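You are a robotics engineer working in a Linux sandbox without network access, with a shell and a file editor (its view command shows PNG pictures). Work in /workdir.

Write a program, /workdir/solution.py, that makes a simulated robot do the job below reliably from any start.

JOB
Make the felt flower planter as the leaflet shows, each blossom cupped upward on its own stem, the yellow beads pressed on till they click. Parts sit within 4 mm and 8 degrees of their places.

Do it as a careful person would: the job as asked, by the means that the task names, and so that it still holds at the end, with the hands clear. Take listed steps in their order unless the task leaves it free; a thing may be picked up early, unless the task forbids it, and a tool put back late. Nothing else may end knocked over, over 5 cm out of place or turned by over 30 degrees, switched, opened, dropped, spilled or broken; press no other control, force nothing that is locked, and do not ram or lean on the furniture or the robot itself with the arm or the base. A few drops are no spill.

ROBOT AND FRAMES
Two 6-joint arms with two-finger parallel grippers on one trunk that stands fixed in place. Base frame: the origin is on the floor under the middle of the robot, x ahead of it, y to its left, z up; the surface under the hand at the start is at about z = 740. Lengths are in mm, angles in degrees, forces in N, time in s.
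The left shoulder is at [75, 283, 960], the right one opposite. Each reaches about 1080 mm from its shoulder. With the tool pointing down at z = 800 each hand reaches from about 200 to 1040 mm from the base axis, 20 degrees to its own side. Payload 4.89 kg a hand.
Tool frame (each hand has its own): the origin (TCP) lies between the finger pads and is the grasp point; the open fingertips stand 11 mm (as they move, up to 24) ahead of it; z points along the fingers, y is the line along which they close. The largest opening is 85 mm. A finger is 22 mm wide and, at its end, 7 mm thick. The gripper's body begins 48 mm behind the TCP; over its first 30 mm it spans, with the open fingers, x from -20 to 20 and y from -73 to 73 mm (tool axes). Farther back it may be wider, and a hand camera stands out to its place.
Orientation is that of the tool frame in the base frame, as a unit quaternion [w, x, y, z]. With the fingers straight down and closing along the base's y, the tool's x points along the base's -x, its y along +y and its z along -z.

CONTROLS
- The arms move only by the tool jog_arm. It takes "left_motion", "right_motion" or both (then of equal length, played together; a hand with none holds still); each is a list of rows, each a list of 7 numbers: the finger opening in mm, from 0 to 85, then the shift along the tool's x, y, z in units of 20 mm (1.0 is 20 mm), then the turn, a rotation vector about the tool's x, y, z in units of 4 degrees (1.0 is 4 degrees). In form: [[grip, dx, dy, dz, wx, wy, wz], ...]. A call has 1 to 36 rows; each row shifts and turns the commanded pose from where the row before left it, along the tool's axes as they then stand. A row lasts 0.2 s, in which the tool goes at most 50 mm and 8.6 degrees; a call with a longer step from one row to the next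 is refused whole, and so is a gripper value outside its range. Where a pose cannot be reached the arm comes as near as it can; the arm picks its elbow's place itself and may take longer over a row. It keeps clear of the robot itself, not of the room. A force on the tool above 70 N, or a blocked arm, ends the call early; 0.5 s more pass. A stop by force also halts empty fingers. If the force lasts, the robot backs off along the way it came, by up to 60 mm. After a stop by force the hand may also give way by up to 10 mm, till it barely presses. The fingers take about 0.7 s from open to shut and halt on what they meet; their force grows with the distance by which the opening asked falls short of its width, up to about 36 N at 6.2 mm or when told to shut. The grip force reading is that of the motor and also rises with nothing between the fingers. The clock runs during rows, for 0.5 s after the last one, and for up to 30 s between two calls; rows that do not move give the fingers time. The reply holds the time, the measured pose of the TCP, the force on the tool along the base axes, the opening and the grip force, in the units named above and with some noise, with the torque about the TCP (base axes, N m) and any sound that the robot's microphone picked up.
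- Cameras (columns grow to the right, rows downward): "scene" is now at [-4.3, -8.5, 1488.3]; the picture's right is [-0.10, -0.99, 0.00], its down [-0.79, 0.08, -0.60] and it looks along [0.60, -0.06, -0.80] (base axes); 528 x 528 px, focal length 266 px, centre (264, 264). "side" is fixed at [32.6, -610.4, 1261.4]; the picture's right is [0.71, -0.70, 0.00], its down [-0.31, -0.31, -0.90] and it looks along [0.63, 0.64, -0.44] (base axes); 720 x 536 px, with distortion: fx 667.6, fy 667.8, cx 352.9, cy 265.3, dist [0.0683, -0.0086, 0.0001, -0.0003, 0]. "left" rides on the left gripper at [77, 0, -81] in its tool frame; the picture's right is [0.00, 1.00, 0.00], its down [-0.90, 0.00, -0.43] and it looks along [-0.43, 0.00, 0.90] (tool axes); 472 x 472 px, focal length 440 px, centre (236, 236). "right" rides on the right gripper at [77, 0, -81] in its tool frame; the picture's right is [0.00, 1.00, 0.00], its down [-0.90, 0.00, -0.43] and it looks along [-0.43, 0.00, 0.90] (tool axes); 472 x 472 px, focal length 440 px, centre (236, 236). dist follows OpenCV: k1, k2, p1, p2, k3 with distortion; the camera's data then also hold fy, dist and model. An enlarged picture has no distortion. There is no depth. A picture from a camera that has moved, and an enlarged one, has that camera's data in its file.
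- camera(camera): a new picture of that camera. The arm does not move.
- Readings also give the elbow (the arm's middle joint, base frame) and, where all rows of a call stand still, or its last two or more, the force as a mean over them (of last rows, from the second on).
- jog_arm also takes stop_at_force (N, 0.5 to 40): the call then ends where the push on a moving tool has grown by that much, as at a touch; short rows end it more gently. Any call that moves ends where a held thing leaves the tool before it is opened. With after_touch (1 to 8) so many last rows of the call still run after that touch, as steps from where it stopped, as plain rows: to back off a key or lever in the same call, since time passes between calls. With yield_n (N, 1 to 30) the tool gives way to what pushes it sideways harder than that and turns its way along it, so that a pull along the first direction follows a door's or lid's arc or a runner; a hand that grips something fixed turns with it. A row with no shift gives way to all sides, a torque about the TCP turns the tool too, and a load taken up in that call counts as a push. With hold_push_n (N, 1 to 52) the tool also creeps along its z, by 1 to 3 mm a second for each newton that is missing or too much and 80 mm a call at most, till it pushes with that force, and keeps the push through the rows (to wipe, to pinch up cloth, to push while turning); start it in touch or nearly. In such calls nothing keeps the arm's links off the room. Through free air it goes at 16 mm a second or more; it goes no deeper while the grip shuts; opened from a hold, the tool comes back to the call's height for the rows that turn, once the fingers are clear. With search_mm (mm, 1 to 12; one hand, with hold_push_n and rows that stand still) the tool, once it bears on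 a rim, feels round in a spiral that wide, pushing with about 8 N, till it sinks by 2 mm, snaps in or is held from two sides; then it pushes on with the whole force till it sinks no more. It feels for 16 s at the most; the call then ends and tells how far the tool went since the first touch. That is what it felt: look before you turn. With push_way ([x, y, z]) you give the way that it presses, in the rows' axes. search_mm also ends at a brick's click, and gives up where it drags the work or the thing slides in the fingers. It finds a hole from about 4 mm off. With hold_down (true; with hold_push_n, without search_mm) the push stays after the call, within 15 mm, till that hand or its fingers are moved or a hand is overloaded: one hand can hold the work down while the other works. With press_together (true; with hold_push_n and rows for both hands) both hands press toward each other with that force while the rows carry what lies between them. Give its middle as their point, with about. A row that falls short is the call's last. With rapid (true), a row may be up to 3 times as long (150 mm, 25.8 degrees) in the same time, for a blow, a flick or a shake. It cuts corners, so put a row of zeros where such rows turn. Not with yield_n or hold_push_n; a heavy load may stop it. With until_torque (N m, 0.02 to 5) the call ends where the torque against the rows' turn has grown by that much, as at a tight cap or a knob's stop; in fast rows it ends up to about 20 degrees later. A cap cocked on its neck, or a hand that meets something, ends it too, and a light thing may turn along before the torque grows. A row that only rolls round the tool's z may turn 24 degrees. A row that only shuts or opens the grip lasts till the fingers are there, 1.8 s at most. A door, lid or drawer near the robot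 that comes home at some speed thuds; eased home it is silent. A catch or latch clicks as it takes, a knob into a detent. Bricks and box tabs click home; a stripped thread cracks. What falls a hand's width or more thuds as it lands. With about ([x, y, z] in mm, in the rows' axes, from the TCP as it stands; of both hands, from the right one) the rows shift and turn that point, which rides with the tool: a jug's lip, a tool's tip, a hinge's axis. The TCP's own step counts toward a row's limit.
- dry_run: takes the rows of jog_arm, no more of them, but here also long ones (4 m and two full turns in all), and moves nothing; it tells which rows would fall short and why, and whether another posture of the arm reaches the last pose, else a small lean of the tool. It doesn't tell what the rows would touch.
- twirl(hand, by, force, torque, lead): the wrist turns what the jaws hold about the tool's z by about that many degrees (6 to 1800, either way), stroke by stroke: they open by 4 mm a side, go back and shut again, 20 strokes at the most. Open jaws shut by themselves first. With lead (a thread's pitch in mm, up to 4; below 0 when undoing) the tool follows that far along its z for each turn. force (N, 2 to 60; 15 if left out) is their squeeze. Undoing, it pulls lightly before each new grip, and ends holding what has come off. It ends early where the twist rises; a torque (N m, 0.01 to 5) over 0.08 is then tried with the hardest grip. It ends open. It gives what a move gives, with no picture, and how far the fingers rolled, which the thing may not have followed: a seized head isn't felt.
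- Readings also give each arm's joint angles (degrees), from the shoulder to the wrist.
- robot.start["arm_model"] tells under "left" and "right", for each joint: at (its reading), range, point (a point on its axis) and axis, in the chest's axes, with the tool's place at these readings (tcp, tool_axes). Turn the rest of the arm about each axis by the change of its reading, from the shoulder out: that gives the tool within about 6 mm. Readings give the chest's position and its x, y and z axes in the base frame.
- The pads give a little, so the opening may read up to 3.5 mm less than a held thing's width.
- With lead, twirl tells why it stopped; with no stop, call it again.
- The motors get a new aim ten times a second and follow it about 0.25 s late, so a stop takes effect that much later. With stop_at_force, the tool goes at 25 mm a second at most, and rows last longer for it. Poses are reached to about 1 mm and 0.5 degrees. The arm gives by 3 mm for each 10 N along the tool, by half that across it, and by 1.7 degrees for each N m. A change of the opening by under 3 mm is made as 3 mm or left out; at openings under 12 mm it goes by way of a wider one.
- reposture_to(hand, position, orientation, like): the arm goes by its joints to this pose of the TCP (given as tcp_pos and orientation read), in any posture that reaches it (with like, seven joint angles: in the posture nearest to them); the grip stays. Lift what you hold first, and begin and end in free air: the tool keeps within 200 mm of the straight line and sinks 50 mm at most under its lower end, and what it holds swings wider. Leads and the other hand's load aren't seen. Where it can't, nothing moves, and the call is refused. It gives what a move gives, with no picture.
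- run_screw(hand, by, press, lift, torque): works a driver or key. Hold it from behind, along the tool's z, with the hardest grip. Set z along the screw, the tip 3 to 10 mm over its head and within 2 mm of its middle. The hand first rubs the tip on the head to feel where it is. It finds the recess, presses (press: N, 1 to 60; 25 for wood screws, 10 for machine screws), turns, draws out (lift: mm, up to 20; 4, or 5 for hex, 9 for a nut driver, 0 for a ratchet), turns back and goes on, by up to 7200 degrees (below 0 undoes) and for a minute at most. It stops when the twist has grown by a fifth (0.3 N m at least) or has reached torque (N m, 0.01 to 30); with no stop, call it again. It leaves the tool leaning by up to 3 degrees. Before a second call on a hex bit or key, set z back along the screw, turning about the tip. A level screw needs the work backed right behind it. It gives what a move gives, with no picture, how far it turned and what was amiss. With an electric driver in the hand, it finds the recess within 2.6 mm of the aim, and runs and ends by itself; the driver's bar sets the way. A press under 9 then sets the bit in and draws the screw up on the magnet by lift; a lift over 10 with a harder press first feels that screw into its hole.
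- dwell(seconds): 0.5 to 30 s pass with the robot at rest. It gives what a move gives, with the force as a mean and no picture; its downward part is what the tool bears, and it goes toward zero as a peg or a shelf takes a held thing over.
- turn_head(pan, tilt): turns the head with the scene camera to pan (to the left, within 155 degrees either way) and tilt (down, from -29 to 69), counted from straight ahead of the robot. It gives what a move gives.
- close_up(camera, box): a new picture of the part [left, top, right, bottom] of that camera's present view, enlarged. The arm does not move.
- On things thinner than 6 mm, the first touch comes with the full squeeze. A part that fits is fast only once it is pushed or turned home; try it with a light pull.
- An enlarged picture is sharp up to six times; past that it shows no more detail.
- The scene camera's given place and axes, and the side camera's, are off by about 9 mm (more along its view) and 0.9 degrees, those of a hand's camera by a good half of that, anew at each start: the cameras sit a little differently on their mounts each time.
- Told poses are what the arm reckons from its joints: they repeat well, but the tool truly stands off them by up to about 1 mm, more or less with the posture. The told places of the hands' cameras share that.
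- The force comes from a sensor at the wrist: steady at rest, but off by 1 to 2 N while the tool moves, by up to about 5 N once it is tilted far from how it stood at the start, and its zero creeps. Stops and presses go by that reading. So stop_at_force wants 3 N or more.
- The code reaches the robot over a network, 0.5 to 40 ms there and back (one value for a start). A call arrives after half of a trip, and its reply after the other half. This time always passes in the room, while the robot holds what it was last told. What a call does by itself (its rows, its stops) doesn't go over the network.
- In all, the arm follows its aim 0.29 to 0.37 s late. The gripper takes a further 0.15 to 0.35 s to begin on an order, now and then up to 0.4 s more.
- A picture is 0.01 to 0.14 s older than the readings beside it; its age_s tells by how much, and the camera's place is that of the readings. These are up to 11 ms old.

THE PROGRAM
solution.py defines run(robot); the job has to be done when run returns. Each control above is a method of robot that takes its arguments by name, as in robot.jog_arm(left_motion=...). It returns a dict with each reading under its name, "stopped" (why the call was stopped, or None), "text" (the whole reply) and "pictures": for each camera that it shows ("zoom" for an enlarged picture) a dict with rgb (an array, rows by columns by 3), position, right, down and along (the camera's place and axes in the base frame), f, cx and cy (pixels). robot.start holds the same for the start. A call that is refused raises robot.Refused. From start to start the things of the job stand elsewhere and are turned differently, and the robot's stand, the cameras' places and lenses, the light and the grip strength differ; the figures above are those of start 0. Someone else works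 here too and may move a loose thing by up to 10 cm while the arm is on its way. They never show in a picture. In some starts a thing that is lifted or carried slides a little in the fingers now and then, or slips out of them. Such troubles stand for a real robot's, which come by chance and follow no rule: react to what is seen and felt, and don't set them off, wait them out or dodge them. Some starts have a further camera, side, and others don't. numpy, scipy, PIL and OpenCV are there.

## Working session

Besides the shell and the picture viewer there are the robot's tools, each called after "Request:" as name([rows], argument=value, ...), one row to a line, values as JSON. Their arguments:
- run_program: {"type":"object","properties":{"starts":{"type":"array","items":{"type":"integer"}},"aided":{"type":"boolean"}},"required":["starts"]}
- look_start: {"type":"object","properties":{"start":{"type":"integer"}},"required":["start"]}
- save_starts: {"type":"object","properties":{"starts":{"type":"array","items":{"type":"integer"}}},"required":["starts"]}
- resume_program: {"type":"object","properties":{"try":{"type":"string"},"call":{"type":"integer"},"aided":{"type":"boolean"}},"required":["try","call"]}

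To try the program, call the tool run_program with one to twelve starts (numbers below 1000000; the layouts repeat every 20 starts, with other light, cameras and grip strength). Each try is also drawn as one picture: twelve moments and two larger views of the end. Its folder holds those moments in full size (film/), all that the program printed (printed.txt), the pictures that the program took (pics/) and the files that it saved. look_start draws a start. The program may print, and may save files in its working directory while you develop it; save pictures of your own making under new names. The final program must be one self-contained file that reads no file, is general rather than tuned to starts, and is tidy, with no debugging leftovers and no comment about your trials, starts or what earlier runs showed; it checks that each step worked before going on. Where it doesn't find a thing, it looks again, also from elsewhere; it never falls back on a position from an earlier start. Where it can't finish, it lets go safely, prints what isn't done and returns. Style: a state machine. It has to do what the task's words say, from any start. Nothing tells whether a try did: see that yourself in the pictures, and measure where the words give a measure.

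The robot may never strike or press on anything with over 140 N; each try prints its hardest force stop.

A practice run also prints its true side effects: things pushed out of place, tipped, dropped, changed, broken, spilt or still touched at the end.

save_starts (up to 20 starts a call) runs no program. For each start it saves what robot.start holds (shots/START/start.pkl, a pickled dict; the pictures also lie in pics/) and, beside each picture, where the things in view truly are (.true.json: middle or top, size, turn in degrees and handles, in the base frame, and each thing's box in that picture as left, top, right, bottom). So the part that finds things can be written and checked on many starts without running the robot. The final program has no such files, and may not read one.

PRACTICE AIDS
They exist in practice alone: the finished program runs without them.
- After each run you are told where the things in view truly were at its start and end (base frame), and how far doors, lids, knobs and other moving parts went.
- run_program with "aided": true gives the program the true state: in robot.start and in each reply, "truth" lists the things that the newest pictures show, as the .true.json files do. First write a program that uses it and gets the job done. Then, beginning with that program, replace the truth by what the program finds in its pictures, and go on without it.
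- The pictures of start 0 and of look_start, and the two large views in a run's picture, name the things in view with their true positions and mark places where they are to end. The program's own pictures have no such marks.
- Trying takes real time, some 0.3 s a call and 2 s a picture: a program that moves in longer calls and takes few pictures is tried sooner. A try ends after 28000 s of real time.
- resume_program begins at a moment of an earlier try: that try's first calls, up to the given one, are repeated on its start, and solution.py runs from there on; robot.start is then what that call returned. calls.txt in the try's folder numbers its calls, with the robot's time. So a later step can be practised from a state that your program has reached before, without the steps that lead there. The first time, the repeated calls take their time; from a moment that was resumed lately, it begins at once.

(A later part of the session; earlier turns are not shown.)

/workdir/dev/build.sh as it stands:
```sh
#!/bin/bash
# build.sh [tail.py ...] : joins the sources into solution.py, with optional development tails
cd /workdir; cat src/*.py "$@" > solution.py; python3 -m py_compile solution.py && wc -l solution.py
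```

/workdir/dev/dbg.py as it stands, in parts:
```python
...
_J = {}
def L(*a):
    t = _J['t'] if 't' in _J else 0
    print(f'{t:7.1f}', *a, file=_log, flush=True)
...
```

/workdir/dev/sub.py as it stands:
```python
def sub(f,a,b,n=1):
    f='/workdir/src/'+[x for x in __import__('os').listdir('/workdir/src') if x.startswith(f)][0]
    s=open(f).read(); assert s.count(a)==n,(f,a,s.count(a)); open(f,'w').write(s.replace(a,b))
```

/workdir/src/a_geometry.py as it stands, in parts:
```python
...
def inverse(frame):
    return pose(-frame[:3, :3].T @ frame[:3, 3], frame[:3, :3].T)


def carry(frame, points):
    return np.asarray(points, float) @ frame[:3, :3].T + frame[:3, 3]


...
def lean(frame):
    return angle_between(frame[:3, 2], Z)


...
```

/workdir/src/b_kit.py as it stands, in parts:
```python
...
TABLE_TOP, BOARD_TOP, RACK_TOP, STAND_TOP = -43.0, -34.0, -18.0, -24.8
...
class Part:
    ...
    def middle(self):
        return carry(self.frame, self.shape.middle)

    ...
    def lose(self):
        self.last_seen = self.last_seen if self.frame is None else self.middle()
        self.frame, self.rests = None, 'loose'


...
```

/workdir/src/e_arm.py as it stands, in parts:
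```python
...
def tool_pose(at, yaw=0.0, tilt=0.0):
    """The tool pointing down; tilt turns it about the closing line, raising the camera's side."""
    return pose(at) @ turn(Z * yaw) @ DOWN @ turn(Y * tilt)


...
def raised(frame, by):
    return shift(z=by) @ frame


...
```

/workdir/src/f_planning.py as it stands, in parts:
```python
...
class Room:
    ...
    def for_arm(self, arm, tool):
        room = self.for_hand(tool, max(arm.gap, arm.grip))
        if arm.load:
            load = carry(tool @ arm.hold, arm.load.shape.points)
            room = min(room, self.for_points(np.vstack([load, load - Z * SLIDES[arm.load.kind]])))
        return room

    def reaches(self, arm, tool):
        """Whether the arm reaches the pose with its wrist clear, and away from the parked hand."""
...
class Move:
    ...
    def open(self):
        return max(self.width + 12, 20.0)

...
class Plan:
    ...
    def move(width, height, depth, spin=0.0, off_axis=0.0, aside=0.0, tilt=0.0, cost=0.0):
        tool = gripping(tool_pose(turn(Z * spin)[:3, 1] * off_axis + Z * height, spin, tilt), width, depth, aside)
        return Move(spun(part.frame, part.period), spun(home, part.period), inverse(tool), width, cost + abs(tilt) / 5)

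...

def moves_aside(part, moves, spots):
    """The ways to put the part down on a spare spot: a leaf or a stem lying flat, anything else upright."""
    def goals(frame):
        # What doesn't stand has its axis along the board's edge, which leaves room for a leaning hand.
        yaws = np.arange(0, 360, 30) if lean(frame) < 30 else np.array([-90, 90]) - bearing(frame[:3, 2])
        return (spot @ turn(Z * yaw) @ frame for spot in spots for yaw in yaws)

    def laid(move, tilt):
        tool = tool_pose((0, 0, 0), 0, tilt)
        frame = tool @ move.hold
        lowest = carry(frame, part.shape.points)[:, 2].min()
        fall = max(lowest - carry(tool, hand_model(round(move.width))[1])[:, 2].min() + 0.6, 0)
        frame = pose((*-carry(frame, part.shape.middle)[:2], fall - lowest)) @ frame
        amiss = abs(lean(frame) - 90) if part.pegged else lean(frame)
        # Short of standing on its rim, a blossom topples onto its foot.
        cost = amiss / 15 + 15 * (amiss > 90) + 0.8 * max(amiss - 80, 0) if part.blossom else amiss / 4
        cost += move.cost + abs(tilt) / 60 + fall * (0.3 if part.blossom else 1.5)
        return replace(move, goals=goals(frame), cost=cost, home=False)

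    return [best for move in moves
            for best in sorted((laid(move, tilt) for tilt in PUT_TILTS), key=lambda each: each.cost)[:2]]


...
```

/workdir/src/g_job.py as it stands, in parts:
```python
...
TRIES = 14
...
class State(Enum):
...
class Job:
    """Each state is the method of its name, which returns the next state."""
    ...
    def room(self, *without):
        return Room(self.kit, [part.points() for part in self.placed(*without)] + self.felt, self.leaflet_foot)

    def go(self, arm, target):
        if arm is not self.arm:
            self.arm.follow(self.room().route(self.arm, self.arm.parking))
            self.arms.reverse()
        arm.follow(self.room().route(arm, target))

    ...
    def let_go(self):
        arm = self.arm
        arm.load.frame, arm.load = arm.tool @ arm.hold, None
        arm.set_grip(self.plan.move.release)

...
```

Request:
run_program(starts=[43,38], aided=true)

```text
start 43: the program ran to its end; ended at 1462 s after 958 calls; force stops 0; side effects: planter bead3 on the floor; picture: runs/027_start43/film.png
truly, at the start (base frame, mm): short stem middle [790.0, 210.0, 802.0], turned -90.0 degrees; felt leaf middle [790.0, -10.0, 786.0], turned -90.0 degrees; large purple blossom middle [620.0, 191.0, 764.0], turned -90.0 degrees; small white blossom middle [690.0, -379.0, 764.0], turned -90.0 degrees; long stem middle [790.0, 162.0, 819.0], turned -90.0 degrees; felt leaf middle [790.0, -70.0, 786.0], turned -90.0 degrees; large pink blossom middle [708.0, 191.0, 764.0], turned -90.0 degrees; small purple blossom middle [615.0, -301.0, 764.0], turned -90.0 degrees; short stem middle [790.0, 66.0, 802.0], turned -90.0 degrees; felt leaf middle [790.0, -130.0, 786.0], turned -90.0 degrees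; large blue blossom middle [620.0, 103.0, 764.0], turned -90.0 degrees; small pink blossom middle [690.0, -301.0, 764.0], turned -90.0 degrees; long stem middle [790.0, 114.0, 819.0], turned -90.0 degrees; felt leaf middle [790.0, -190.0, 786.0], turned -90.0 degrees; large white blossom middle [708.0, 103.0, 764.0], turned -90.0 degrees; small blue blossom middle [615.0, -379.0, 764.0], turned -90.0 degrees
truly, at the end (base frame, mm): short stem middle [673.0, 5.0, 816.0], turned -90.0 degrees; felt leaf middle [633.0, 5.0, 804.0], turned -90.0 degrees; large purple blossom middle [673.0, 3.0, 858.0], turned -90.0 degrees; small white blossom middle [673.0, 3.0, 861.0], turned -90.0 degrees; long stem middle [673.0, -65.0, 833.0], turned -81.0 degrees; felt leaf middle [633.0, -65.0, 804.0], turned -90.0 degrees; large pink blossom middle [673.0, -67.0, 893.0], turned -90.0 degrees; small purple blossom middle [673.0, -66.0, 896.0], turned -90.0 degrees; short stem middle [673.0, -135.0, 816.0], turned -90.0 degrees; felt leaf middle [633.0, -135.0, 804.0], turned -90.0 degrees; large blue blossom middle [673.0, -137.0, 858.0], turned -90.0 degrees; small pink blossom middle [673.0, -137.0, 861.0], turned -90.0 degrees; long stem middle [673.0, -205.0, 833.0], turned -89.0 degrees; felt leaf middle [633.0, -205.0, 804.0], turned -90.0 degrees; large white blossom middle [673.0, -207.0, 893.0], turned -90.0 degrees; small blue blossom middle [673.0, -206.0, 896.0], turned -90.0 degrees
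bead of flower 2: the right arm was stopped: stopped in row 7 (right hand): the held thing left the tool; the commanded pose is now the measured one
bead of flower 2: it is nowhere to be seen
bead of flower 2: it is nowhere to be seen
bead of flower 2: it is nowhere to be seen
bead of flower 2: it is nowhere to be seen
bead of flower 2: it is nowhere to be seen
bead of flower 2: it is nowhere to be seen
bead of flower 2: it is nowhere to be seen
bead of flower 2: it is nowhere to be seen
bead of flower 2: it is nowhere to be seen
bead of flower 2: it is nowhere to be seen
bead of flower 2: it is nowhere to be seen
bead of flower 2: it is nowhere to be seen
bead of flower 2: it is nowhere to be seen
Not done: bead of flower 2

start 38: the program ran to its end; ended at 605 s after 397 calls; force stops 0; side effects: none; picture: runs/027_start38/film.png
truly, at the start (base frame, mm): short stem middle [740.0, 160.0, 802.0], turned -90.0 degrees; felt leaf middle [740.0, -60.0, 786.0], turned -90.0 degrees; large purple blossom middle [570.0, 141.0, 764.0], turned -90.0 degrees; small white blossom middle [640.0, -429.0, 764.0], turned -90.0 degrees; long stem middle [740.0, 112.0, 819.0], turned -90.0 degrees; felt leaf middle [740.0, -120.0, 786.0], turned -90.0 degrees; large pink blossom middle [658.0, 141.0, 764.0], turned -90.0 degrees; small purple blossom middle [565.0, -351.0, 764.0], turned -90.0 degrees; short stem middle [740.0, 16.0, 802.0], turned -90.0 degrees; felt leaf middle [740.0, -180.0, 786.0], turned -90.0 degrees; large blue blossom middle [570.0, 53.0, 764.0], turned -90.0 degrees; small pink blossom middle [640.0, -351.0, 764.0], turned -90.0 degrees; long stem middle [740.0, 64.0, 819.0], turned -90.0 degrees; felt leaf middle [740.0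, -240.0, 786.0], turned -90.0 degrees; large white blossom middle [658.0, 53.0, 764.0], turned -90.0 degrees; small blue blossom middle [565.0, -429.0, 764.0], turned -90.0 degrees
truly, at the end (base frame, mm): short stem middle [623.0, -45.0, 816.0], turned -90.0 degrees; felt leaf middle [583.0, -45.0, 804.0], turned -90.0 degrees; large purple blossom middle [623.0, -47.0, 858.0], turned -90.0 degrees; small white blossom middle [623.0, -46.0, 861.0], turned -90.0 degrees; long stem middle [623.0, -115.0, 833.0], turned -90.0 degrees; felt leaf middle [583.0, -115.0, 804.0], turned -90.0 degrees; large pink blossom middle [623.0, -117.0, 893.0], turned -90.0 degrees; small purple blossom middle [623.0, -116.0, 896.0], turned -90.0 degrees; short stem middle [623.0, -185.0, 816.0], turned -90.0 degrees; felt leaf middle [583.0, -185.0, 804.0], turned -90.0 degrees; large blue blossom middle [623.0, -187.0, 858.0], turned -90.0 degrees; small pink blossom middle [623.0, -186.0, 861.0], turned -91.0 degrees; long stem middle [623.0, -255.0, 833.0], turned -90.0 degrees; felt leaf middle [583.0, -255.0, 804.0], turned -91.0 degrees; large white blossom middle [623.0, -256.0, 893.0], turned -90.0 degrees; small blue blossom middle [623.0, -256.0, 896.0], turned -89.0 degrees
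bead of flower 1: the fingers closed to 9.2 mm
The planter is finished.
```

```bash
cd /workdir; grep -n "TRUE" runs/027_start43/log.txt | cut -c1-160 | head -40; echo; n=$(grep -n "held thing left" runs/027_start43/log.txt | head -1 | cut -d: -f1); sed -n "$((n-14)),$((n+12))p" runs/027_start43/log.txt | cut -c1-260
```

```text
2:    0.0    TRUE short stem [790.0, 210.0, 802.0] (-90.0, 0)
3:    0.0    TRUE long stem [790.0, 162.0, 819.0] (-90.0, 0)
4:    0.0    TRUE short stem [790.0, 66.0, 802.0] (-90.0, 0)
5:    0.0    TRUE long stem [790.0, 114.0, 819.0] (-90.0, 0)
134:  153.3    TRUE short stem [681.0, -3.0, 861.0] (-90.0, 0)
139:  156.4    TRUE short stem [673.0, 6.0, 861.0] (-90.0, 0)
158:  176.0    TRUE short stem [681.0, -143.0, 860.0] (-90.0, 0)
163:  178.6    TRUE short stem [673.0, -135.0, 860.0] (-90.0, 0)
181:  196.9    TRUE long stem [682.0, -73.0, 878.0] (-81.0, 0)
186:  201.1    TRUE long stem [673.0, -65.0, 878.0] (-81.0, 0)
204:  222.1    TRUE long stem [679.0, -196.0, 880.0] (-90.0, 0)
209:  225.2    TRUE long stem [673.0, -205.0, 880.0] (-90.0, 0)
412:  447.3    TRUE short stem [673.0, 5.0, 815.0] (-90.0, 1)
414:  448.9    TRUE short stem [673.0, 5.0, 815.0] (-90.0, 0)
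437:  472.3    TRUE short stem [673.0, -136.0, 816.0] (-90.0, 0)
892: 1452.4    TRUE long stem [674.0, -205.0, 833.0] (-90.0, 1)
894: 1454.1    TRUE long stem [674.0, -205.0, 833.0] (-90.0, 0)
896: 1455.8    TRUE long stem [673.0, -205.0, 833.0] (-89.0, 0)

  488.4       r 5  [ 672.7 -134.6  906.6] yaw -44.9 tilt 0.3 open 0.0 gf 27.7 F [0.2, 1.5, 0.6] 
  489.9       r 4  [ 672.5 -134.7  945.3] yaw -44.9 tilt 0.3 open 30.1 gf 0.2 F [0.4, 0.9, 0.8] 
  489.9 VERIFY bead of flower 3 cpu 23
  489.9    fit 112_verify share 0.96 n 175 d [-0.38 -0.41  1.06] rot [-0.28 -0.31  1.  ] at [ 672.93 -135.36  867.82]
  489.9 CHOOSE bead of flower 3 cpu 23
  489.9 LOCATE bead of flower 2 cpu 23
  489.9    plan bead of flower 2: right home True width 15.0 cost 4.0 pick yaw -24 tilt 0 put yaw -30 tilt 0 lean 0->0 foot 188.0
  493.8       r 13  [ 814.8 -392.2  834.6] yaw -24.2 tilt 0.1 open 26.8 gf 0.1 F [0.4, 1.0, 1.1] 
  493.8    fit 114_locate share 0.96 n 175 d [-0.37 -0.12  0.03] rot [0. 0. 0.] at [ 814.08 -392.    757.8 ]
  493.8 PICK bead of flower 2 cpu 24
  497.2       r 13 {'stop_at_force': 4.0} [ 814.2 -392.6  779.3] yaw -24.2 tilt 0.1 open 26.8 gf 0.0 F [0.3, 1.2, 0.9] 
  499.1       r 1  [ 814.2 -392.6  779.3] yaw -24.4 tilt 0.1 open 14.8 gf 19.6 F [0.2, 1.2, 0.8] 
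  500.2       r 2  [ 814.3 -392.3  799.5] yaw -24.4 tilt 0.1 open 14.8 gf 19.8 F [0.9, 0.8, 0.6] 
  500.2 AIM bead of flower 2 cpu 24
  502.1       r 18  [ 809.8 -381.2  967.4] yaw -24.2 tilt 0.3 open 8.8 gf 0.1 F [0.1, 1.2, 1.1] ['heard: thud', 'stopped in row 7 (right hand): the held thing left the tool; the commanded pose is now the measured one']
  502.1    !!! Trouble('the right arm was stopped: stopped in row 7 (right hand): the held thing left the tool; the commanded pose is now the measured one')
  502.1 RECOVER bead of flower 2 cpu 24
  503.2       r 2  [ 809.7 -381.   987.2] yaw -24.2 tilt 0.1 open 8.8 gf 0.1 F [0.4, 1.1, 0.8] 
  504.5       r 1  [ 809.8 -381.   987.2] yaw -24.2 tilt 0.1 open 21.6 gf 0.0 F [0.5, 0.9, 0.6] 
  506.0       r 4  [ 809.9 -381.  1037.1] yaw -24.2 tilt 0.1 open 21.6 gf 0.1 F [0.5, 1.0, 0.5] 
  506.0 CHOOSE bead of flower 2 cpu 24
  506.0 SEARCH bead of flower 2 cpu 24
  507.9       r 6  [ 771.6 -379.7 1023.2] yaw -0.0 tilt 10.0 open 84.8 gf 0.1 F [1.1, 0.7, 0.8] 
  507.9    examine bead of flower 2 [ 850.08 -315.93  741.51] area 184
  511.1       r 12  [ 822.9 -347.7  927.2] yaw 75.0 tilt 0.3 open 84.8 gf 0.2 F [0.4, 1.0, 0.9] 
  516.3       r 17  [ 801.2 -282.2  884.9] yaw -36.0 tilt 11.9 open 84.8 gf 0.1 F [0.0, 0.5, 1.3] 
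  516.3    -> True [ 846.58 -317.94  748.96] axis [ 0.8  -0.59 -0.  ]
```

```bash
cd /workdir; n=$(grep -n "closed to" runs/027_start38/log.txt | head -1 | cut -d: -f1); sed -n "$((n-10)),$((n+22))p" runs/027_start38/log.txt | cut -c1-220; echo ======; n=$(grep -n "closed to" runs/026_start43/log.txt | head -1 | cut -d: -f1); sed -n "$((n-10)),$((n+26))p" runs/026_start43/log.txt | cut -c1-220
```

```text
  456.3 VERIFY small blue blossom of flower 4 cpu 24
  456.3    fit 108_verify share 0.96 n 313 d [-0.17 -0.29 -0.28] rot [-0.79  0.57  1.92] at [ 622.51 -255.53  897.08]
  456.3 CHOOSE small blue blossom of flower 4 cpu 24
  456.3 LOCATE bead of flower 1 cpu 24
  456.3    plan bead of flower 1: right home True width 15.0 cost 3.4 pick yaw 74 tilt 0 put yaw 75 tilt 0 lean 0->0 foot 188.0
  460.7       r 11  [ 471.2 -311.1  824.1] yaw 74.1 tilt 0.2 open 26.8 gf 0.0 F [0.6, 0.5, -0.8] 
  460.7    fit 110_locate share 0.84 n 175 d [-0.01  0.03 -0.  ] rot [0. 0. 0.] at [ 470.99 -311.11  748.63]
  460.7 PICK bead of flower 1 cpu 26
  463.9       r 12 {'stop_at_force': 4.0} [ 471.  -311.2  769.2] yaw 74.1 tilt 0.2 open 26.8 gf 0.0 F [1.1, 0.5, 0.1] 
  465.2       r 1  [ 471.  -311.2  769.2] yaw 74.1 tilt 0.2 open 9.2 gf 0.0 F [1.1, 0.7, 0.1] 
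  465.2    !!! Trouble('the fingers closed to 9.2 mm')
  465.2 RECOVER bead of flower 1 cpu 26
  466.5       r 1  [ 470.9 -311.2  769.2] yaw 74.1 tilt 0.2 open 22.3 gf 0.0 F [1.0, 0.7, 0.1] 
  468.0       r 4  [ 471.  -311.3  819.5] yaw 74.1 tilt 0.2 open 22.3 gf 0.0 F [0.7, 0.2, -0.5] 
  468.0 CHOOSE bead of flower 1 cpu 26
  468.0 SEARCH bead of flower 1 cpu 26
  471.1       r 12  [ 430.9 -311.4 1029.8] yaw -0.1 tilt 9.8 open 85.1 gf 0.1 F [0.2, 0.0, -0.7] 
  471.1    examine bead of flower 1 [ 415.54 -306.43  741.34] area 131
  474.3       r 12  [ 402.1 -333.5  933.2] yaw 75.3 tilt 0.2 open 85.1 gf 0.0 F [0.0, 0.4, -0.4] 
  474.3    -> True [ 414.23 -306.19  748.57] axis [0. 0. 1.]
  474.3 CHOOSE bead of flower 1 cpu 26
  474.3 LOCATE bead of flower 1 cpu 26
  474.3    plan bead of flower 1: right home True width 15.0 cost 3.4 pick yaw 73 tilt 0 put yaw 75 tilt 0 lean 0->0 foot 188.0
  477.9       r 4  [ 413.5 -306.1  824.2] yaw 73.4 tilt 0.1 open 27.2 gf 0.0 F [0.7, 0.4, -0.4] 
  477.9    fit 117_locate share 0.84 n 175 d [ 0.37 -0.24  0.01] rot [0. 0. 0.] at [ 414.6  -306.42  748.58]
  477.9 PICK bead of flower 1 cpu 27
  481.1       r 12 {'stop_at_force': 4.0} [ 414.6 -306.4  769.1] yaw 73.4 tilt 0.1 open 27.2 gf 0.0 F [0.5, 0.4, 0.0] 
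  482.4       r 1  [ 414.7 -306.4  769.1] yaw 73.4 tilt 0.1 open 14.8 gf 23.9 F [0.2, 0.3, 0.2] 
  483.5       r 2  [ 414.1 -306.4  789.1] yaw 73.4 tilt 0.1 open 14.8 gf 24.0 F [0.9, 0.1, -1.3] 
  483.5 AIM bead of flower 1 cpu 27
  487.7       r 17  [624.5 -34.2 914.5] yaw 75.3 tilt 0.2 open 14.8 gf 24.2 F [0.7, 0.1, 0.0] 
  487.7    fit 118_aim share 0.83 n 176 d [ 0.15 -0.18  0.01] rot [ 0.47  0.03 -0.  ] at [624.55 -34.52 893.96]
  487.7    fit 119_aim share 0.90 n 44 d [ 0.02 -0.02  0.01] rot [-0.23  0.61 -0.  ] at [622.6  -44.95 864.35]
======
  420.0 VERIFY small blue blossom of flower 4 cpu 20
  420.0    fit 100_verify share 0.94 n 313 d [-0.03  0.12 -0.28] rot [ 0.11 -0.99 -0.25] at [ 673.62 -204.85  897.33]
  420.0 CHOOSE small blue blossom of flower 4 cpu 20
  420.0 LOCATE bead of flower 1 cpu 20
  420.0    plan bead of flower 1: right home True width 15.0 cost 4.1 pick yaw 27 tilt 0 put yaw 45 tilt 0 lean 0->0 foot 188.0
  424.2       r 12  [ 753.9 -319.2  833.9] yaw 26.8 tilt 0.3 open 26.8 gf 0.1 F [0.4, 1.0, 0.7] 
  424.2    fit 102_locate share 0.94 n 175 d [0.12 0.09 0.12] rot [0. 0. 0.] at [ 754.32 -319.    758.01]
  424.2 PICK bead of flower 1 cpu 21
  427.4       r 12 {'stop_at_force': 4.0} [ 754.9 -319.3  778.6] yaw 26.8 tilt 0.3 open 26.8 gf 0.1 F [0.3, 1.0, 0.7] 
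  428.7       r 1  [ 754.9 -319.3  778.6] yaw 26.8 tilt 0.3 open 9.5 gf 0.0 F [0.4, 0.8, 0.7] 
  428.7    !!! Trouble('the fingers closed to 9.5 mm')
  428.7 RECOVER bead of flower 1 cpu 21
  430.0       r 1  [ 754.9 -319.3  778.6] yaw 26.8 tilt 0.3 open 22.3 gf 0.1 F [0.3, 0.9, 0.7] 
  431.5       r 4  [ 754.8 -319.1  828.3] yaw 26.8 tilt 0.3 open 22.3 gf 0.0 F [0.2, 1.3, 0.4] 
  431.5 CHOOSE bead of flower 1 cpu 21
  431.5 LOCATE bead of flower 1 cpu 21
  431.5    plan bead of flower 1: right home True width 15.0 cost 3.9 pick yaw 27 tilt 0 put yaw 45 tilt 0 lean 0->0 foot 188.0
  433.6       r 2  [ 754.7 -319.5  833.9] yaw 26.2 tilt 0.2 open 27.5 gf 0.1 F [0.4, 1.2, 0.6] 
  433.6    fit 105_locate share 0.05 n 175 d [1.26 0.1  0.02] rot [0. 0. 0.] at [ 755.58 -318.9   757.9 ]
  433.6    !!! Trouble('it is not where it was')
  433.6 RECOVER bead of flower 1 cpu 22
  435.2       r 4  [ 754.6 -319.2  884.1] yaw 26.2 tilt 0.3 open 27.5 gf 0.1 F [0.2, 1.1, 0.4] 
  435.2 CHOOSE bead of flower 1 cpu 22
  435.2 SEARCH bead of flower 1 cpu 22
  437.1       r 6  [ 716.4 -316.6 1023.8] yaw -0.1 tilt 9.9 open 84.8 gf 0.1 F [1.0, 0.7, 0.1] 
  437.1    examine bead of flower 1 [ 734.06 -252.35  750.6 ] area 157
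  440.2       r 12  [ 714.7 -283.8  936.8] yaw 75.1 tilt 0.1 open 84.8 gf 0.1 F [0.6, 0.7, 0.7] 
  440.2    -> True [ 732.34 -253.3   757.89] axis [0. 0. 1.]
  440.2 CHOOSE bead of flower 1 cpu 22
  440.2 LOCATE bead of flower 1 cpu 22
  440.2    plan bead of flower 1: right home False width 15.0 cost 7.4 pick yaw 120 tilt 14 put yaw 90 tilt 14 lean 0->0 foot 188.0
  451.8       r 9  [ 731.1 -252.1  834.5] yaw 120.1 tilt 13.9 open 27.2 gf 0.1 F [0.3, 1.1, 0.3] 
  451.8    fit 112_locate share 0.92 n 174 d [ 0.39 -0.22  0.1 ] rot [0. 0. 0.] at [ 732.73 -253.51  757.99]
  451.8 PICK bead of flower 1 cpu 31
  455.0       r 12 {'stop_at_force': 4.0} [ 731.1 -252.   780. ] yaw 120.1 tilt 13.9 open 27.2 gf 0.0 F [0.3, 1.3, 0.4] 
  457.2       r 1  [ 732.  -252.2  780.1] yaw 120.1 tilt 13.9 open 14.8 gf 19.1 F [0.3, 1.1, 0.5] 
  458.3       r 2  [ 732.  -252.1  799.9] yaw 120.1 tilt 13.9 open 14.8 gf 19.6 F [0.1, 1.0, 0.1] 
```

```bash
cd /workdir; n=$(grep -n "held thing left" runs/027_start43/log.txt | head -1 | cut -d: -f1); sed -n "$((n+6)),$((n+60))p" runs/027_start43/log.txt | cut -c1-200; grep -n heard runs/027_start43/log.txt | cut -c1-40,110-220
```

```text
  506.0 CHOOSE bead of flower 2 cpu 24
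  506.0 SEARCH bead of flower 2 cpu 24
  507.9       r 6  [ 771.6 -379.7 1023.2] yaw -0.0 tilt 10.0 open 84.8 gf 0.1 F [1.1, 0.7, 0.8] 
  507.9    examine bead of flower 2 [ 850.08 -315.93  741.51] area 184
  511.1       r 12  [ 822.9 -347.7  927.2] yaw 75.0 tilt 0.3 open 84.8 gf 0.2 F [0.4, 1.0, 0.9] 
  516.3       r 17  [ 801.2 -282.2  884.9] yaw -36.0 tilt 11.9 open 84.8 gf 0.1 F [0.0, 0.5, 1.3] 
  516.3    -> True [ 846.58 -317.94  748.96] axis [ 0.8  -0.59 -0.  ]
  516.3 CHOOSE bead of flower 2 cpu 25
  516.3 LOCATE bead of flower 2 cpu 25
  516.3    plan bead of flower 2: right home False width 15.0 cost 23.1 pick yaw 144 tilt 14 put yaw 90 tilt 68 lean 90->36 foot 225.0
  523.6       r 24  [ 848.6 -319.4  827.7] yaw 143.3 tilt 14.0 open 27.2 gf 0.1 F [0.2, 0.7, 1.1] 
  523.6    fit 122_locate share 0.82 n 159 d [0.44 0.55 0.08] rot [-0.29 -0.63  0.12] at [ 847.02 -317.38  749.03]
  523.6 PICK bead of flower 2 cpu 27
  527.0       r 13 {'stop_at_force': 4.0} [ 850.  -319.4  772.1] yaw 143.7 tilt 13.9 open 27.2 gf 0.0 F [0.3, 0.9, 1.4] 
  528.5       r 1  [ 850.  -319.4  772.1] yaw 143.7 tilt 13.9 open 14.8 gf 20.0 F [0.2, 1.2, 1.4] 
  529.6       r 2  [ 850.  -319.5  791.8] yaw 143.8 tilt 13.8 open 14.8 gf 20.0 F [0.1, 1.0, 0.8] 
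  529.6 SET_DOWN bead of flower 2 cpu 27
  535.4       r 25  [ 520.5 -283.5  781.6] yaw 90.2 tilt 68.0 open 14.4 gf 18.2 F [3.0, -3.0, 0.3] 
  535.4 LOWER bead of flower 2 cpu 27
  537.3       r 6 {'stop_at_force': 4.0} [ 520.9 -283.8  767.1] yaw 90.4 tilt 68.1 open 14.4 gf 17.9 F [2.5, -3.4, 2.8] 
  538.6       r 1  [ 520.8 -283.6  766.1] yaw 90.2 tilt 68.0 open 22.3 gf 0.0 F [3.1, -2.7, 0.7] 
  540.1       r 4  [ 520.3 -237.2  785.3] yaw 90.4 tilt 68.1 open 22.3 gf 0.1 F [2.9, -2.9, 0.2] 
  540.1 CHOOSE bead of flower 2 cpu 27
  540.1 SEARCH bead of flower 2 cpu 27
  545.0       r 21  [ 483.1 -298.4 1023.3] yaw -0.2 tilt 9.8 open 85.1 gf 0.0 F [0.8, 0.9, 0.1] ['heard: thud, thud']
  546.2       r 2  [ 477.5 -319.4 1023.4] yaw -0.1 tilt 9.8 open 85.1 gf 0.1 F [1.1, 1.2, 0.8] 
  548.3       r 7  [ 678.5 -317.7 1023.1] yaw 0.3 tilt 10.0 open 85.1 gf 0.1 F [0.7, 0.8, 0.7] 
  551.0       r 9  [ 476.8  -69.1 1022.7] yaw -0.2 tilt 9.9 open 85.1 gf 0.0 F [0.9, 0.7, 0.0] 
  554.5       r 14  [ 480.7 -548.8 1023.5] yaw 0.0 tilt 9.9 open 85.1 gf 0.0 F [0.6, 1.0, 0.5] 
  558.3       r 14  [ 675.9  -66.8 1022.1] yaw -0.0 tilt 9.9 open 85.1 gf 0.1 F [0.6, 0.6, 0.3] 
  561.8       r 14  [ 660.4 -548.1 1023.1] yaw -0.1 tilt 9.9 open 85.1 gf 0.1 F [0.8, 1.2, 0.3] 
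  564.2       r 8  [ 419.7 -540.4  999.9] yaw -0.0 tilt 0.3 open 85.1 gf 0.0 F [0.8, 0.8, 0.8] 
  567.1       l 11  [ 472.22  163.24 1036.17] yaw -0.0 tilt 10.0 open 85.1 gf 0.0 F [-0.8, 0.9, -0.5] 
  569.0       l 6  [ 652.61  164.74 1036.37] yaw -0.0 tilt 10.1 open 85.1 gf 0.1 F [-0.8, 0.4, -0.1] 
  571.2       l 7  [ 651.91  384.14 1036.87] yaw -0.0 tilt 10.0 open 85.1 gf 0.0 F [-0.9, -0.1, -0.7] 
  573.7       l 9  [420.89 540.46 999.87] yaw -0.1 tilt 0.2 open 85.1 gf 0.1 F [0.2, 0.2, -0.1] 
  577.5       r 15  [ 519.2 -314.6 1025.7] yaw 90.1 tilt 14.9 open 85.1 gf 0.2 F [0.8, 0.1, 0.7] 
  578.6       r 2  [ 514.5 -334.8 1025.7] yaw 90.1 tilt 14.9 open 85.1 gf 0.0 F [1.1, 0.8, 0.4] 
  580.8       r 7  [ 714.7 -333.3 1025.4] yaw 90.1 tilt 14.9 open 85.1 gf 0.1 F [1.1, 0.5, 0.7] 
  583.5       r 10  [ 513.3  -84.8 1025.9] yaw 90.0 tilt 15.1 open 85.1 gf 0.0 F [1.2, 0.4, 1.0] 
  586.9       r 13  [ 516.7 -564.5 1025.4] yaw 90.2 tilt 15.0 open 85.1 gf 0.1 F [1.1, 0.8, 0.7] 
  590.4       r 14  [ 713.   -83.1 1024.7] yaw 90.2 tilt 15.1 open 85.1 gf 0.1 F [0.8, 0.0, 0.7] 
  594.0       r 14  [ 697.6 -563.5 1026.5] yaw 90.2 tilt 15.0 open 85.1 gf 0.0 F [1.2, 0.9, 0.8] 
  597.7       r 15  [ 420.4 -540.6 1000.5] yaw 0.1 tilt 0.1 open 85.1 gf 0.0 F [0.7, 1.5, 0.4] 
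  601.5       l 15  [ 508.88  143.13 1039.17] yaw 90.0 tilt 14.6 open 85.1 gf 0.0 F [0.0, 0.0, 0.9] 
  603.4       l 6  [ 690.28  144.13 1038.27] yaw 89.8 tilt 15.3 open 85.1 gf 0.1 F [0.2, -0.2, 0.3] 
  605.5       l 7  [ 688.97  364.23 1039.17] yaw 90.0 tilt 15.2 open 85.1 gf 0.1 F [0.2, -0.4, 0.4] 
  605.5    !!! Trouble('it is nowhere to be seen')
  605.5 RECOVER bead of flower 2 cpu 28
  607.1       l 4  [ 688.17  364.12 1088.87] yaw 90.0 tilt 15.2 open 85.1 gf 0.0 F [0.1, 0.0, -0.2] 
  607.1 CHOOSE bead of flower 2 cpu 28
  607.1 SEARCH bead of flower 2 cpu 28
  610.8       l 15  [420.1  540.15 999.47] yaw 0.1 tilt 0.3 open 85.1 gf 0.1 F [-0.1, 0.1, 0.4] 
  613.3       r 8  [ 482.7 -299.4 1024.2] yaw 0.1 tilt 9.9 open 85.1 gf 0.1 F [0.9, 0.8, 0.3] 
  614.4       r 2  [ 478.3 -320.1 1023.5] yaw 0.1 tilt 9.9 open 85.1 gf 0.0 F [1.2, 1.2, 0.7] 
416:  452.3       r 5 {'hold_push_n': 32, 31.8] ['heard: snap']
448:  486.7       r 5 {'hold_push_n': 321.3, 31.1] ['heard: snap']
463:  502.1       r 18  [ 809.8 -381.2  thud', 'stopped in row 7 (right hand): the held thing left the tool; the commanded pose is now the measured one
493:  545.0       r 21  [ 483.1 -298.4 1thud, thud']
895: 1455.8       r 5 {'hold_push_n': 245, 23.2] ['heard: snap']
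```

```bash
cd /workdir; for t in t1 t2 t3 t6 t7; do echo "--- $t"; cat dev/$t.py; done; grep -h "plan bead" runs/0{1,2}*/log.txt | grep "home False" | sed 's/.*lean //; s/ foot.*//' | sort | uniq -c | sort -rn | head -50 | tr '\n' ';'
```

```text
--- t1
TRIES = 3
--- t2
TRIES = 1
def _choose(self):
    _J['state'] = 'search'
    for p in self.parts:
        if p.kind == 'bead' and p.frame is None:
            self.part = p
            return State.SEARCH
    for p in self.parts[-4:]:
        print(carry(inverse(self.kit), p.middle()).round(), p.frame[:3, 2].round(2), self.handy(p))
        if lean(p.frame) > 30:
            h = wrap(np.degrees(np.arctan2(p.frame[1, 2], p.frame[0, 2])), 180)
            for y in (h, wrap(h + 180)):
                if self.go_and_face(p.middle(), 190, [(np.clip(y, -160, 160), t) for t in (-12, 0)]):
                    self.arm.look(p.middle()[None], 16)
    return State.END
Job.choose = _choose
def _calibrate(self, f=Job.calibrate):
    r = f(self)
    return State.CHOOSE
Job.calibrate = _calibrate
--- t3

# drops parts on purpose and photographs them
Fit.good = property(lambda self: self.share > 0.45 and self.count >= 18)
def _save(job, name, v, extra):
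    cv2.imwrite(name + '.png', v.raw[:, :, ::-1])
    _pickle.dump((dict(f=v.focal, cx=v.centre[0] + .5, cy=v.centre[1] + .5), v.frame, v.cast, job.arm.tool, job.kit), open(name + '.pkl', 'wb'))
    _pickle.dump(extra, open(name + '.x', 'wb'))
def _truth(job):
    job.robot.turn_head(pan=0, tilt=50)
    r = job.robot.camera(camera='scene')
    t = r['truth']
    return t['things'] if isinstance(t, dict) else t
def _dump(job, name):
    _pickle.dump(dict(kit=job.kit, arms=[(a.name, a.mount, a.bias, a.grip, a.cast) for a in job.arms],
                      parts=[(p.frame, p.rests, p.last_seen, p.done) for p in job.parts]), open(name, 'wb'))
def _choose(self):
    rng = np.random.default_rng(int(abs(self.robot.start['right_tcp_pos'][0]) * 10))
    P = self.parts
    find = lambda k, s: next(p for p in P if p.kind == k and p.sort == s)
    todo = [P[3], P[1], find('small', 'white'), find('small', 'pink'), find('small', 'blue'), find('stem', 'long'), find('stem', 'short'), find('large', 'white'), find('large', 'purple'), find('large', 'blue')]
    sites = {}
    for part in todo:
        try:
            self.part = part
            for p in P: p.done = p is not part
            fr = [(p, p.rests) for p in P]
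            self.make_plan = lambda part: plan_transfer(self.arms, self.room([part]), self.room([part]), moves_home(part, self.kit @ part.goal), 170 if part.kind == 'stem' else 100)
            self.locate(); self.pick()
            arm = self.arm
            side = np.sign(carry(inverse(self.kit), place(arm.tool))[1])
            if part.sort == 'white':
                xy = [(0, side * 70), (-125, side * 200), (-40, side * 100)][rng.integers(3)]
            elif part.blossom:
                xy = [(-42 + rng.normal() * 5, side * rng.uniform(0, 130)), (42 + rng.normal() * 5, side * rng.uniform(0, 130)), (rng.uniform(-30, 30), side * (140 + rng.normal() * 5))][rng.integers(3)]
            else:
                xy = rng.uniform(-30, 100), side * rng.uniform(0, 150)
            foot = carry(self.kit, (*xy, rng.uniform(25, 50) if not part.blossom else rng.uniform(75, 125)))
            target = pose(foot - place(arm.tool @ arm.hold)) @ arm.tool
            self.go(arm, target)
            arm.load = None; part.frame = None; part.rests = 'loose'; part.last_seen = foot
            arm.set_grip(self.plan.move.open + 10)
            arm.move(raised(arm.aim, 60))
            L('dropped', part, xy)
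        except Trouble as e:
            L('skip', part, e)
    for p in P: p.done = False
    self.arm.grip = 85
    self.arm.follow(self.room().route(self.arm, self.arm.parking))
    things = _truth(self)
    for t in things: L(t)
    known = [(i, p.frame) for i, p in enumerate(P) if p.frame is not None]
    loose = [t for t in things if min(length(p.middle() - t['centre']) for p in P if p.frame is not None) > 15]
    loose.sort(key=lambda t: -t['centre'][1] * (1 if self.arm.name == 'left' else -1))
    for n, t in enumerate(loose):
        c = np.array(t['centre'], float)
        for k, st in enumerate((((0, 0), (0, -10), (0, 10)), ((100, 0), (70, 0)), ((-100, 0), (-70, 0)))):
            for a in self.arms: a.grip = 85
            if self.go_and_face(c, 280, st):
                v = _look(self.arm, c[None], 50 if 'stem' not in t['name'] else 90)
                _save(self, f'd{n:02d}_{k}', v, dict(truth=t, known=known, hiders=self.arm.hiders()))
    for n, xy in enumerate(((20, -130), (20, 130))):
        if self.go_and_face(carry(self.kit, (*xy, BOARD_TOP)), 380, SURVEY_STANCES[0]):
            _save(self, f's{n}', _look(self.arm), dict(truth=loose, known=known, hiders=self.arm.hiders()))
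    _dump(self, 'job.pkl')
    return State.END
Job.choose = _choose
KEEP = False
--- t6

# probes the reach with dry runs
import pickle as _pk
def run(robot):
    job = Job(robot)
    for arm in job.arms: arm.move(arm.parking)
    rng = np.random.default_rng(1)
    out = []
    n = 0
    while n < 700:
        arm = job.arms[n % 2]
        side = 1 if arm.name == 'left' else -1
        at = np.array([rng.uniform(330, 620) if n % 3 else rng.uniform(330, 900), side * rng.uniform(-330, 560), rng.choice([750, 760, 800, 900, 980])])
        tool = tool_pose(at, rng.uniform(-166, 166), rng.choice([0, 0, 14, -14, 28, -28, 42, -40, 55, 65]))
        sol = arm.linkage.solve(tool)
        if sol is None and rng.uniform() > 0.15: continue
        high = raised(tool, max(1000 - at[2], 0))
        poses = between(arm.aim, high, 60)
        if len(poses) > 24: poses = poses[::-1][::2][::-1]
        poses += between(high, tool, 25)
        steps = [inverse(a) @ b for a, b in zip([arm.aim] + poses, poses)]
        rows = [[85.0, *map(float, place(s) / 20), *map(float, rotation_vector(s) / 4)] for s in steps]
        try:
            r = robot.dry_run(**{arm.name + '_motion': rows})
        except robot.Refused as e:
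            r = {'text': 'REFUSED ' + str(e)}
        if n < 3: print({k: v for k, v in r.items() if k != 'pictures'})
        out.append((arm.name, tool, poses, sol, r['text']))
        n += 1
    _pk.dump(out, open('probe.pkl', 'wb'))
--- t7

# collects pictures of held stems from several sides
_aim7 = Job.aim
_done7 = set()
def _aimmany(self):
    arm, part = self.arm, self.part
    if part.kind == 'stem' and part not in _done7:
        _done7.add(part)
        rng = np.random.default_rng(int(arm.reply['time'] * 10))
        for k, yaw in enumerate(sorted(rng.uniform(-130, 130, 4))):
            spin = yaw - yaw_of(self.plan.goal @ inverse(arm.hold))
            entry = pose(carry(self.home(part), Z * part.travel), self.plan.goal[:3, :3]) @ turn(Z * spin)
            hover = raised(hovering(entry @ inverse(arm.hold), *HOVER['stem']), rng.choice([0, 0, 8, 20]))
            room = self.room()
            if room.for_arm(arm, hover) < 8 or not room.reaches(arm, hover): continue
            self.go(arm, hover)
            foot = carry(arm.tool @ arm.hold, part.shape.points[part.shape.points[:, 2] < 80])
            v = arm.look(np.vstack([foot, carry(entry, lathe((0, 8), (-12, 8)))]), 20 if k % 2 else 6)
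            _pickle.dump(dict(view=(dict(rgb=cv2.imencode('.png', v.raw)[1], f=v.focal, cx=v.centre[0] + .5, cy=v.centre[1] + .5), v.frame, v.cast), tool=arm.tool, hold=arm.hold, width=arm.width, sort=part.sort, hiders=arm.finger_fronts()), open(f'stem_{part.column}_{k}.pkl', 'wb'))
    return _aim7(self)
Job.aim = _aimmany
KEEP = False
def STOP(job, name): return name == 'choose' and all(p.done for p in job.parts if p.kind in ('leaf', 'stem'))
     60 0->0;      3 90->22;      3 88->20;      2 90->14;      2 88->12;      1 91->9;      1 90->50;      1 90->36;      1 90->28;      1 89->33;      1 89->21;      1 153->91;
```

```bash
cd /workdir; cat > /tmp/e3.py <<'EOF'
exec(open('/workdir/dev/sub.py').read())
sub('f', '''def moves_aside(part, moves, spots):
    """The ways to put the part down on a spare spot: a leaf or a stem lying flat, anything else upright."""
''', '''def laying_cost(part, slope):
    """A leaf or a stem is best laid flat, and anything else is best stood upright."""
    if part.pegged:
        return abs(slope - 90) / 4
    if part.blossom:
        # Short of standing on its rim, a blossom topples onto its foot.
        return slope / 15 + 15 * (slope > 90) + 0.8 * max(slope - 80, 0)
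    # A bead that topples rolls away, so one that can't be stood up is laid on its side for a new grip.
    return slope / 4 if slope < 23 else 9 + abs(slope - 90) / 2


def moves_aside(part, moves, spots):
    """The ways to put the part down on a spare spot."""
''')
sub('f', '''        amiss = abs(lean(frame) - 90) if part.pegged else lean(frame)
        # Short of standing on its rim, a blossom topples onto its foot.
        cost = amiss / 15 + 15 * (amiss > 90) + 0.8 * max(amiss - 80, 0) if part.blossom else amiss / 4
        cost += move.cost + abs(tilt) / 60 + fall * (0.3 if part.blossom else 1.5)
''', '''        cost = move.cost + laying_cost(part, lean(frame)) + abs(tilt) / 60 + fall * (0.3 if part.blossom else 1.5)
''')
EOF
python3 /tmp/e3.py
cat > dev/t11.py <<'EOF'
KEEP = False
# beads only: each is dropped twice and has to be stood upright again
_drops = Counter()
_rng = None
def _choose(self):
    global _rng
    _J['state'] = 'choose'
    _rng = _rng or np.random.default_rng(int(abs(self.robot.start['pictures']['scene']['position'][0]) * 100))
    beads = [p for p in self.parts if p.kind == 'bead' and self.tries[p] <= TRIES]
    for p in beads:
        if p.frame is None:
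            self.part = p
            return State.SEARCH
    for p in beads:
        if lean(p.frame) > 10:
            self.part = p
            return State.LOCATE
    for p in beads:
        if _drops[p] < 2:
            self.part = p; _drops[p] += 1; self.tries[p] = 0; _J['drop'] = True
            return State.LOCATE
    print('beads', [(carry(inverse(self.kit), p.middle()).round(), round(lean(p.frame))) for p in self.parts[-4:] if p.frame is not None])
    return State.END
Job.choose = _choose
_sd = Job.set_down
def _sdrop(self):
    if not _J.pop('drop', False):
        return _sd(self)
    arm, part = self.arm, self.part
    for _ in range(50):
        at = carry(self.kit, (_rng.uniform(50, 200), _rng.uniform(-330, -130), BOARD_TOP + _rng.uniform(50, 110)))
        tool = tool_pose(at, _rng.uniform(-60, 60), _rng.uniform(-25, 25))
        if self.room().for_arm(arm, tool) > 15 and self.room().reaches(arm, tool):
            break
    self.go(arm, tool)
    L('   DROP', part, at)
    print('DROP', part)
    self.let_go(); part.lose()
    arm.move(raised(arm.aim, 45))
    return State.CHOOSE
Job.set_down = _sdrop
EOF
dev/build.sh dev/dbg.py dev/t11.py
```

```text
2283 solution.py
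```

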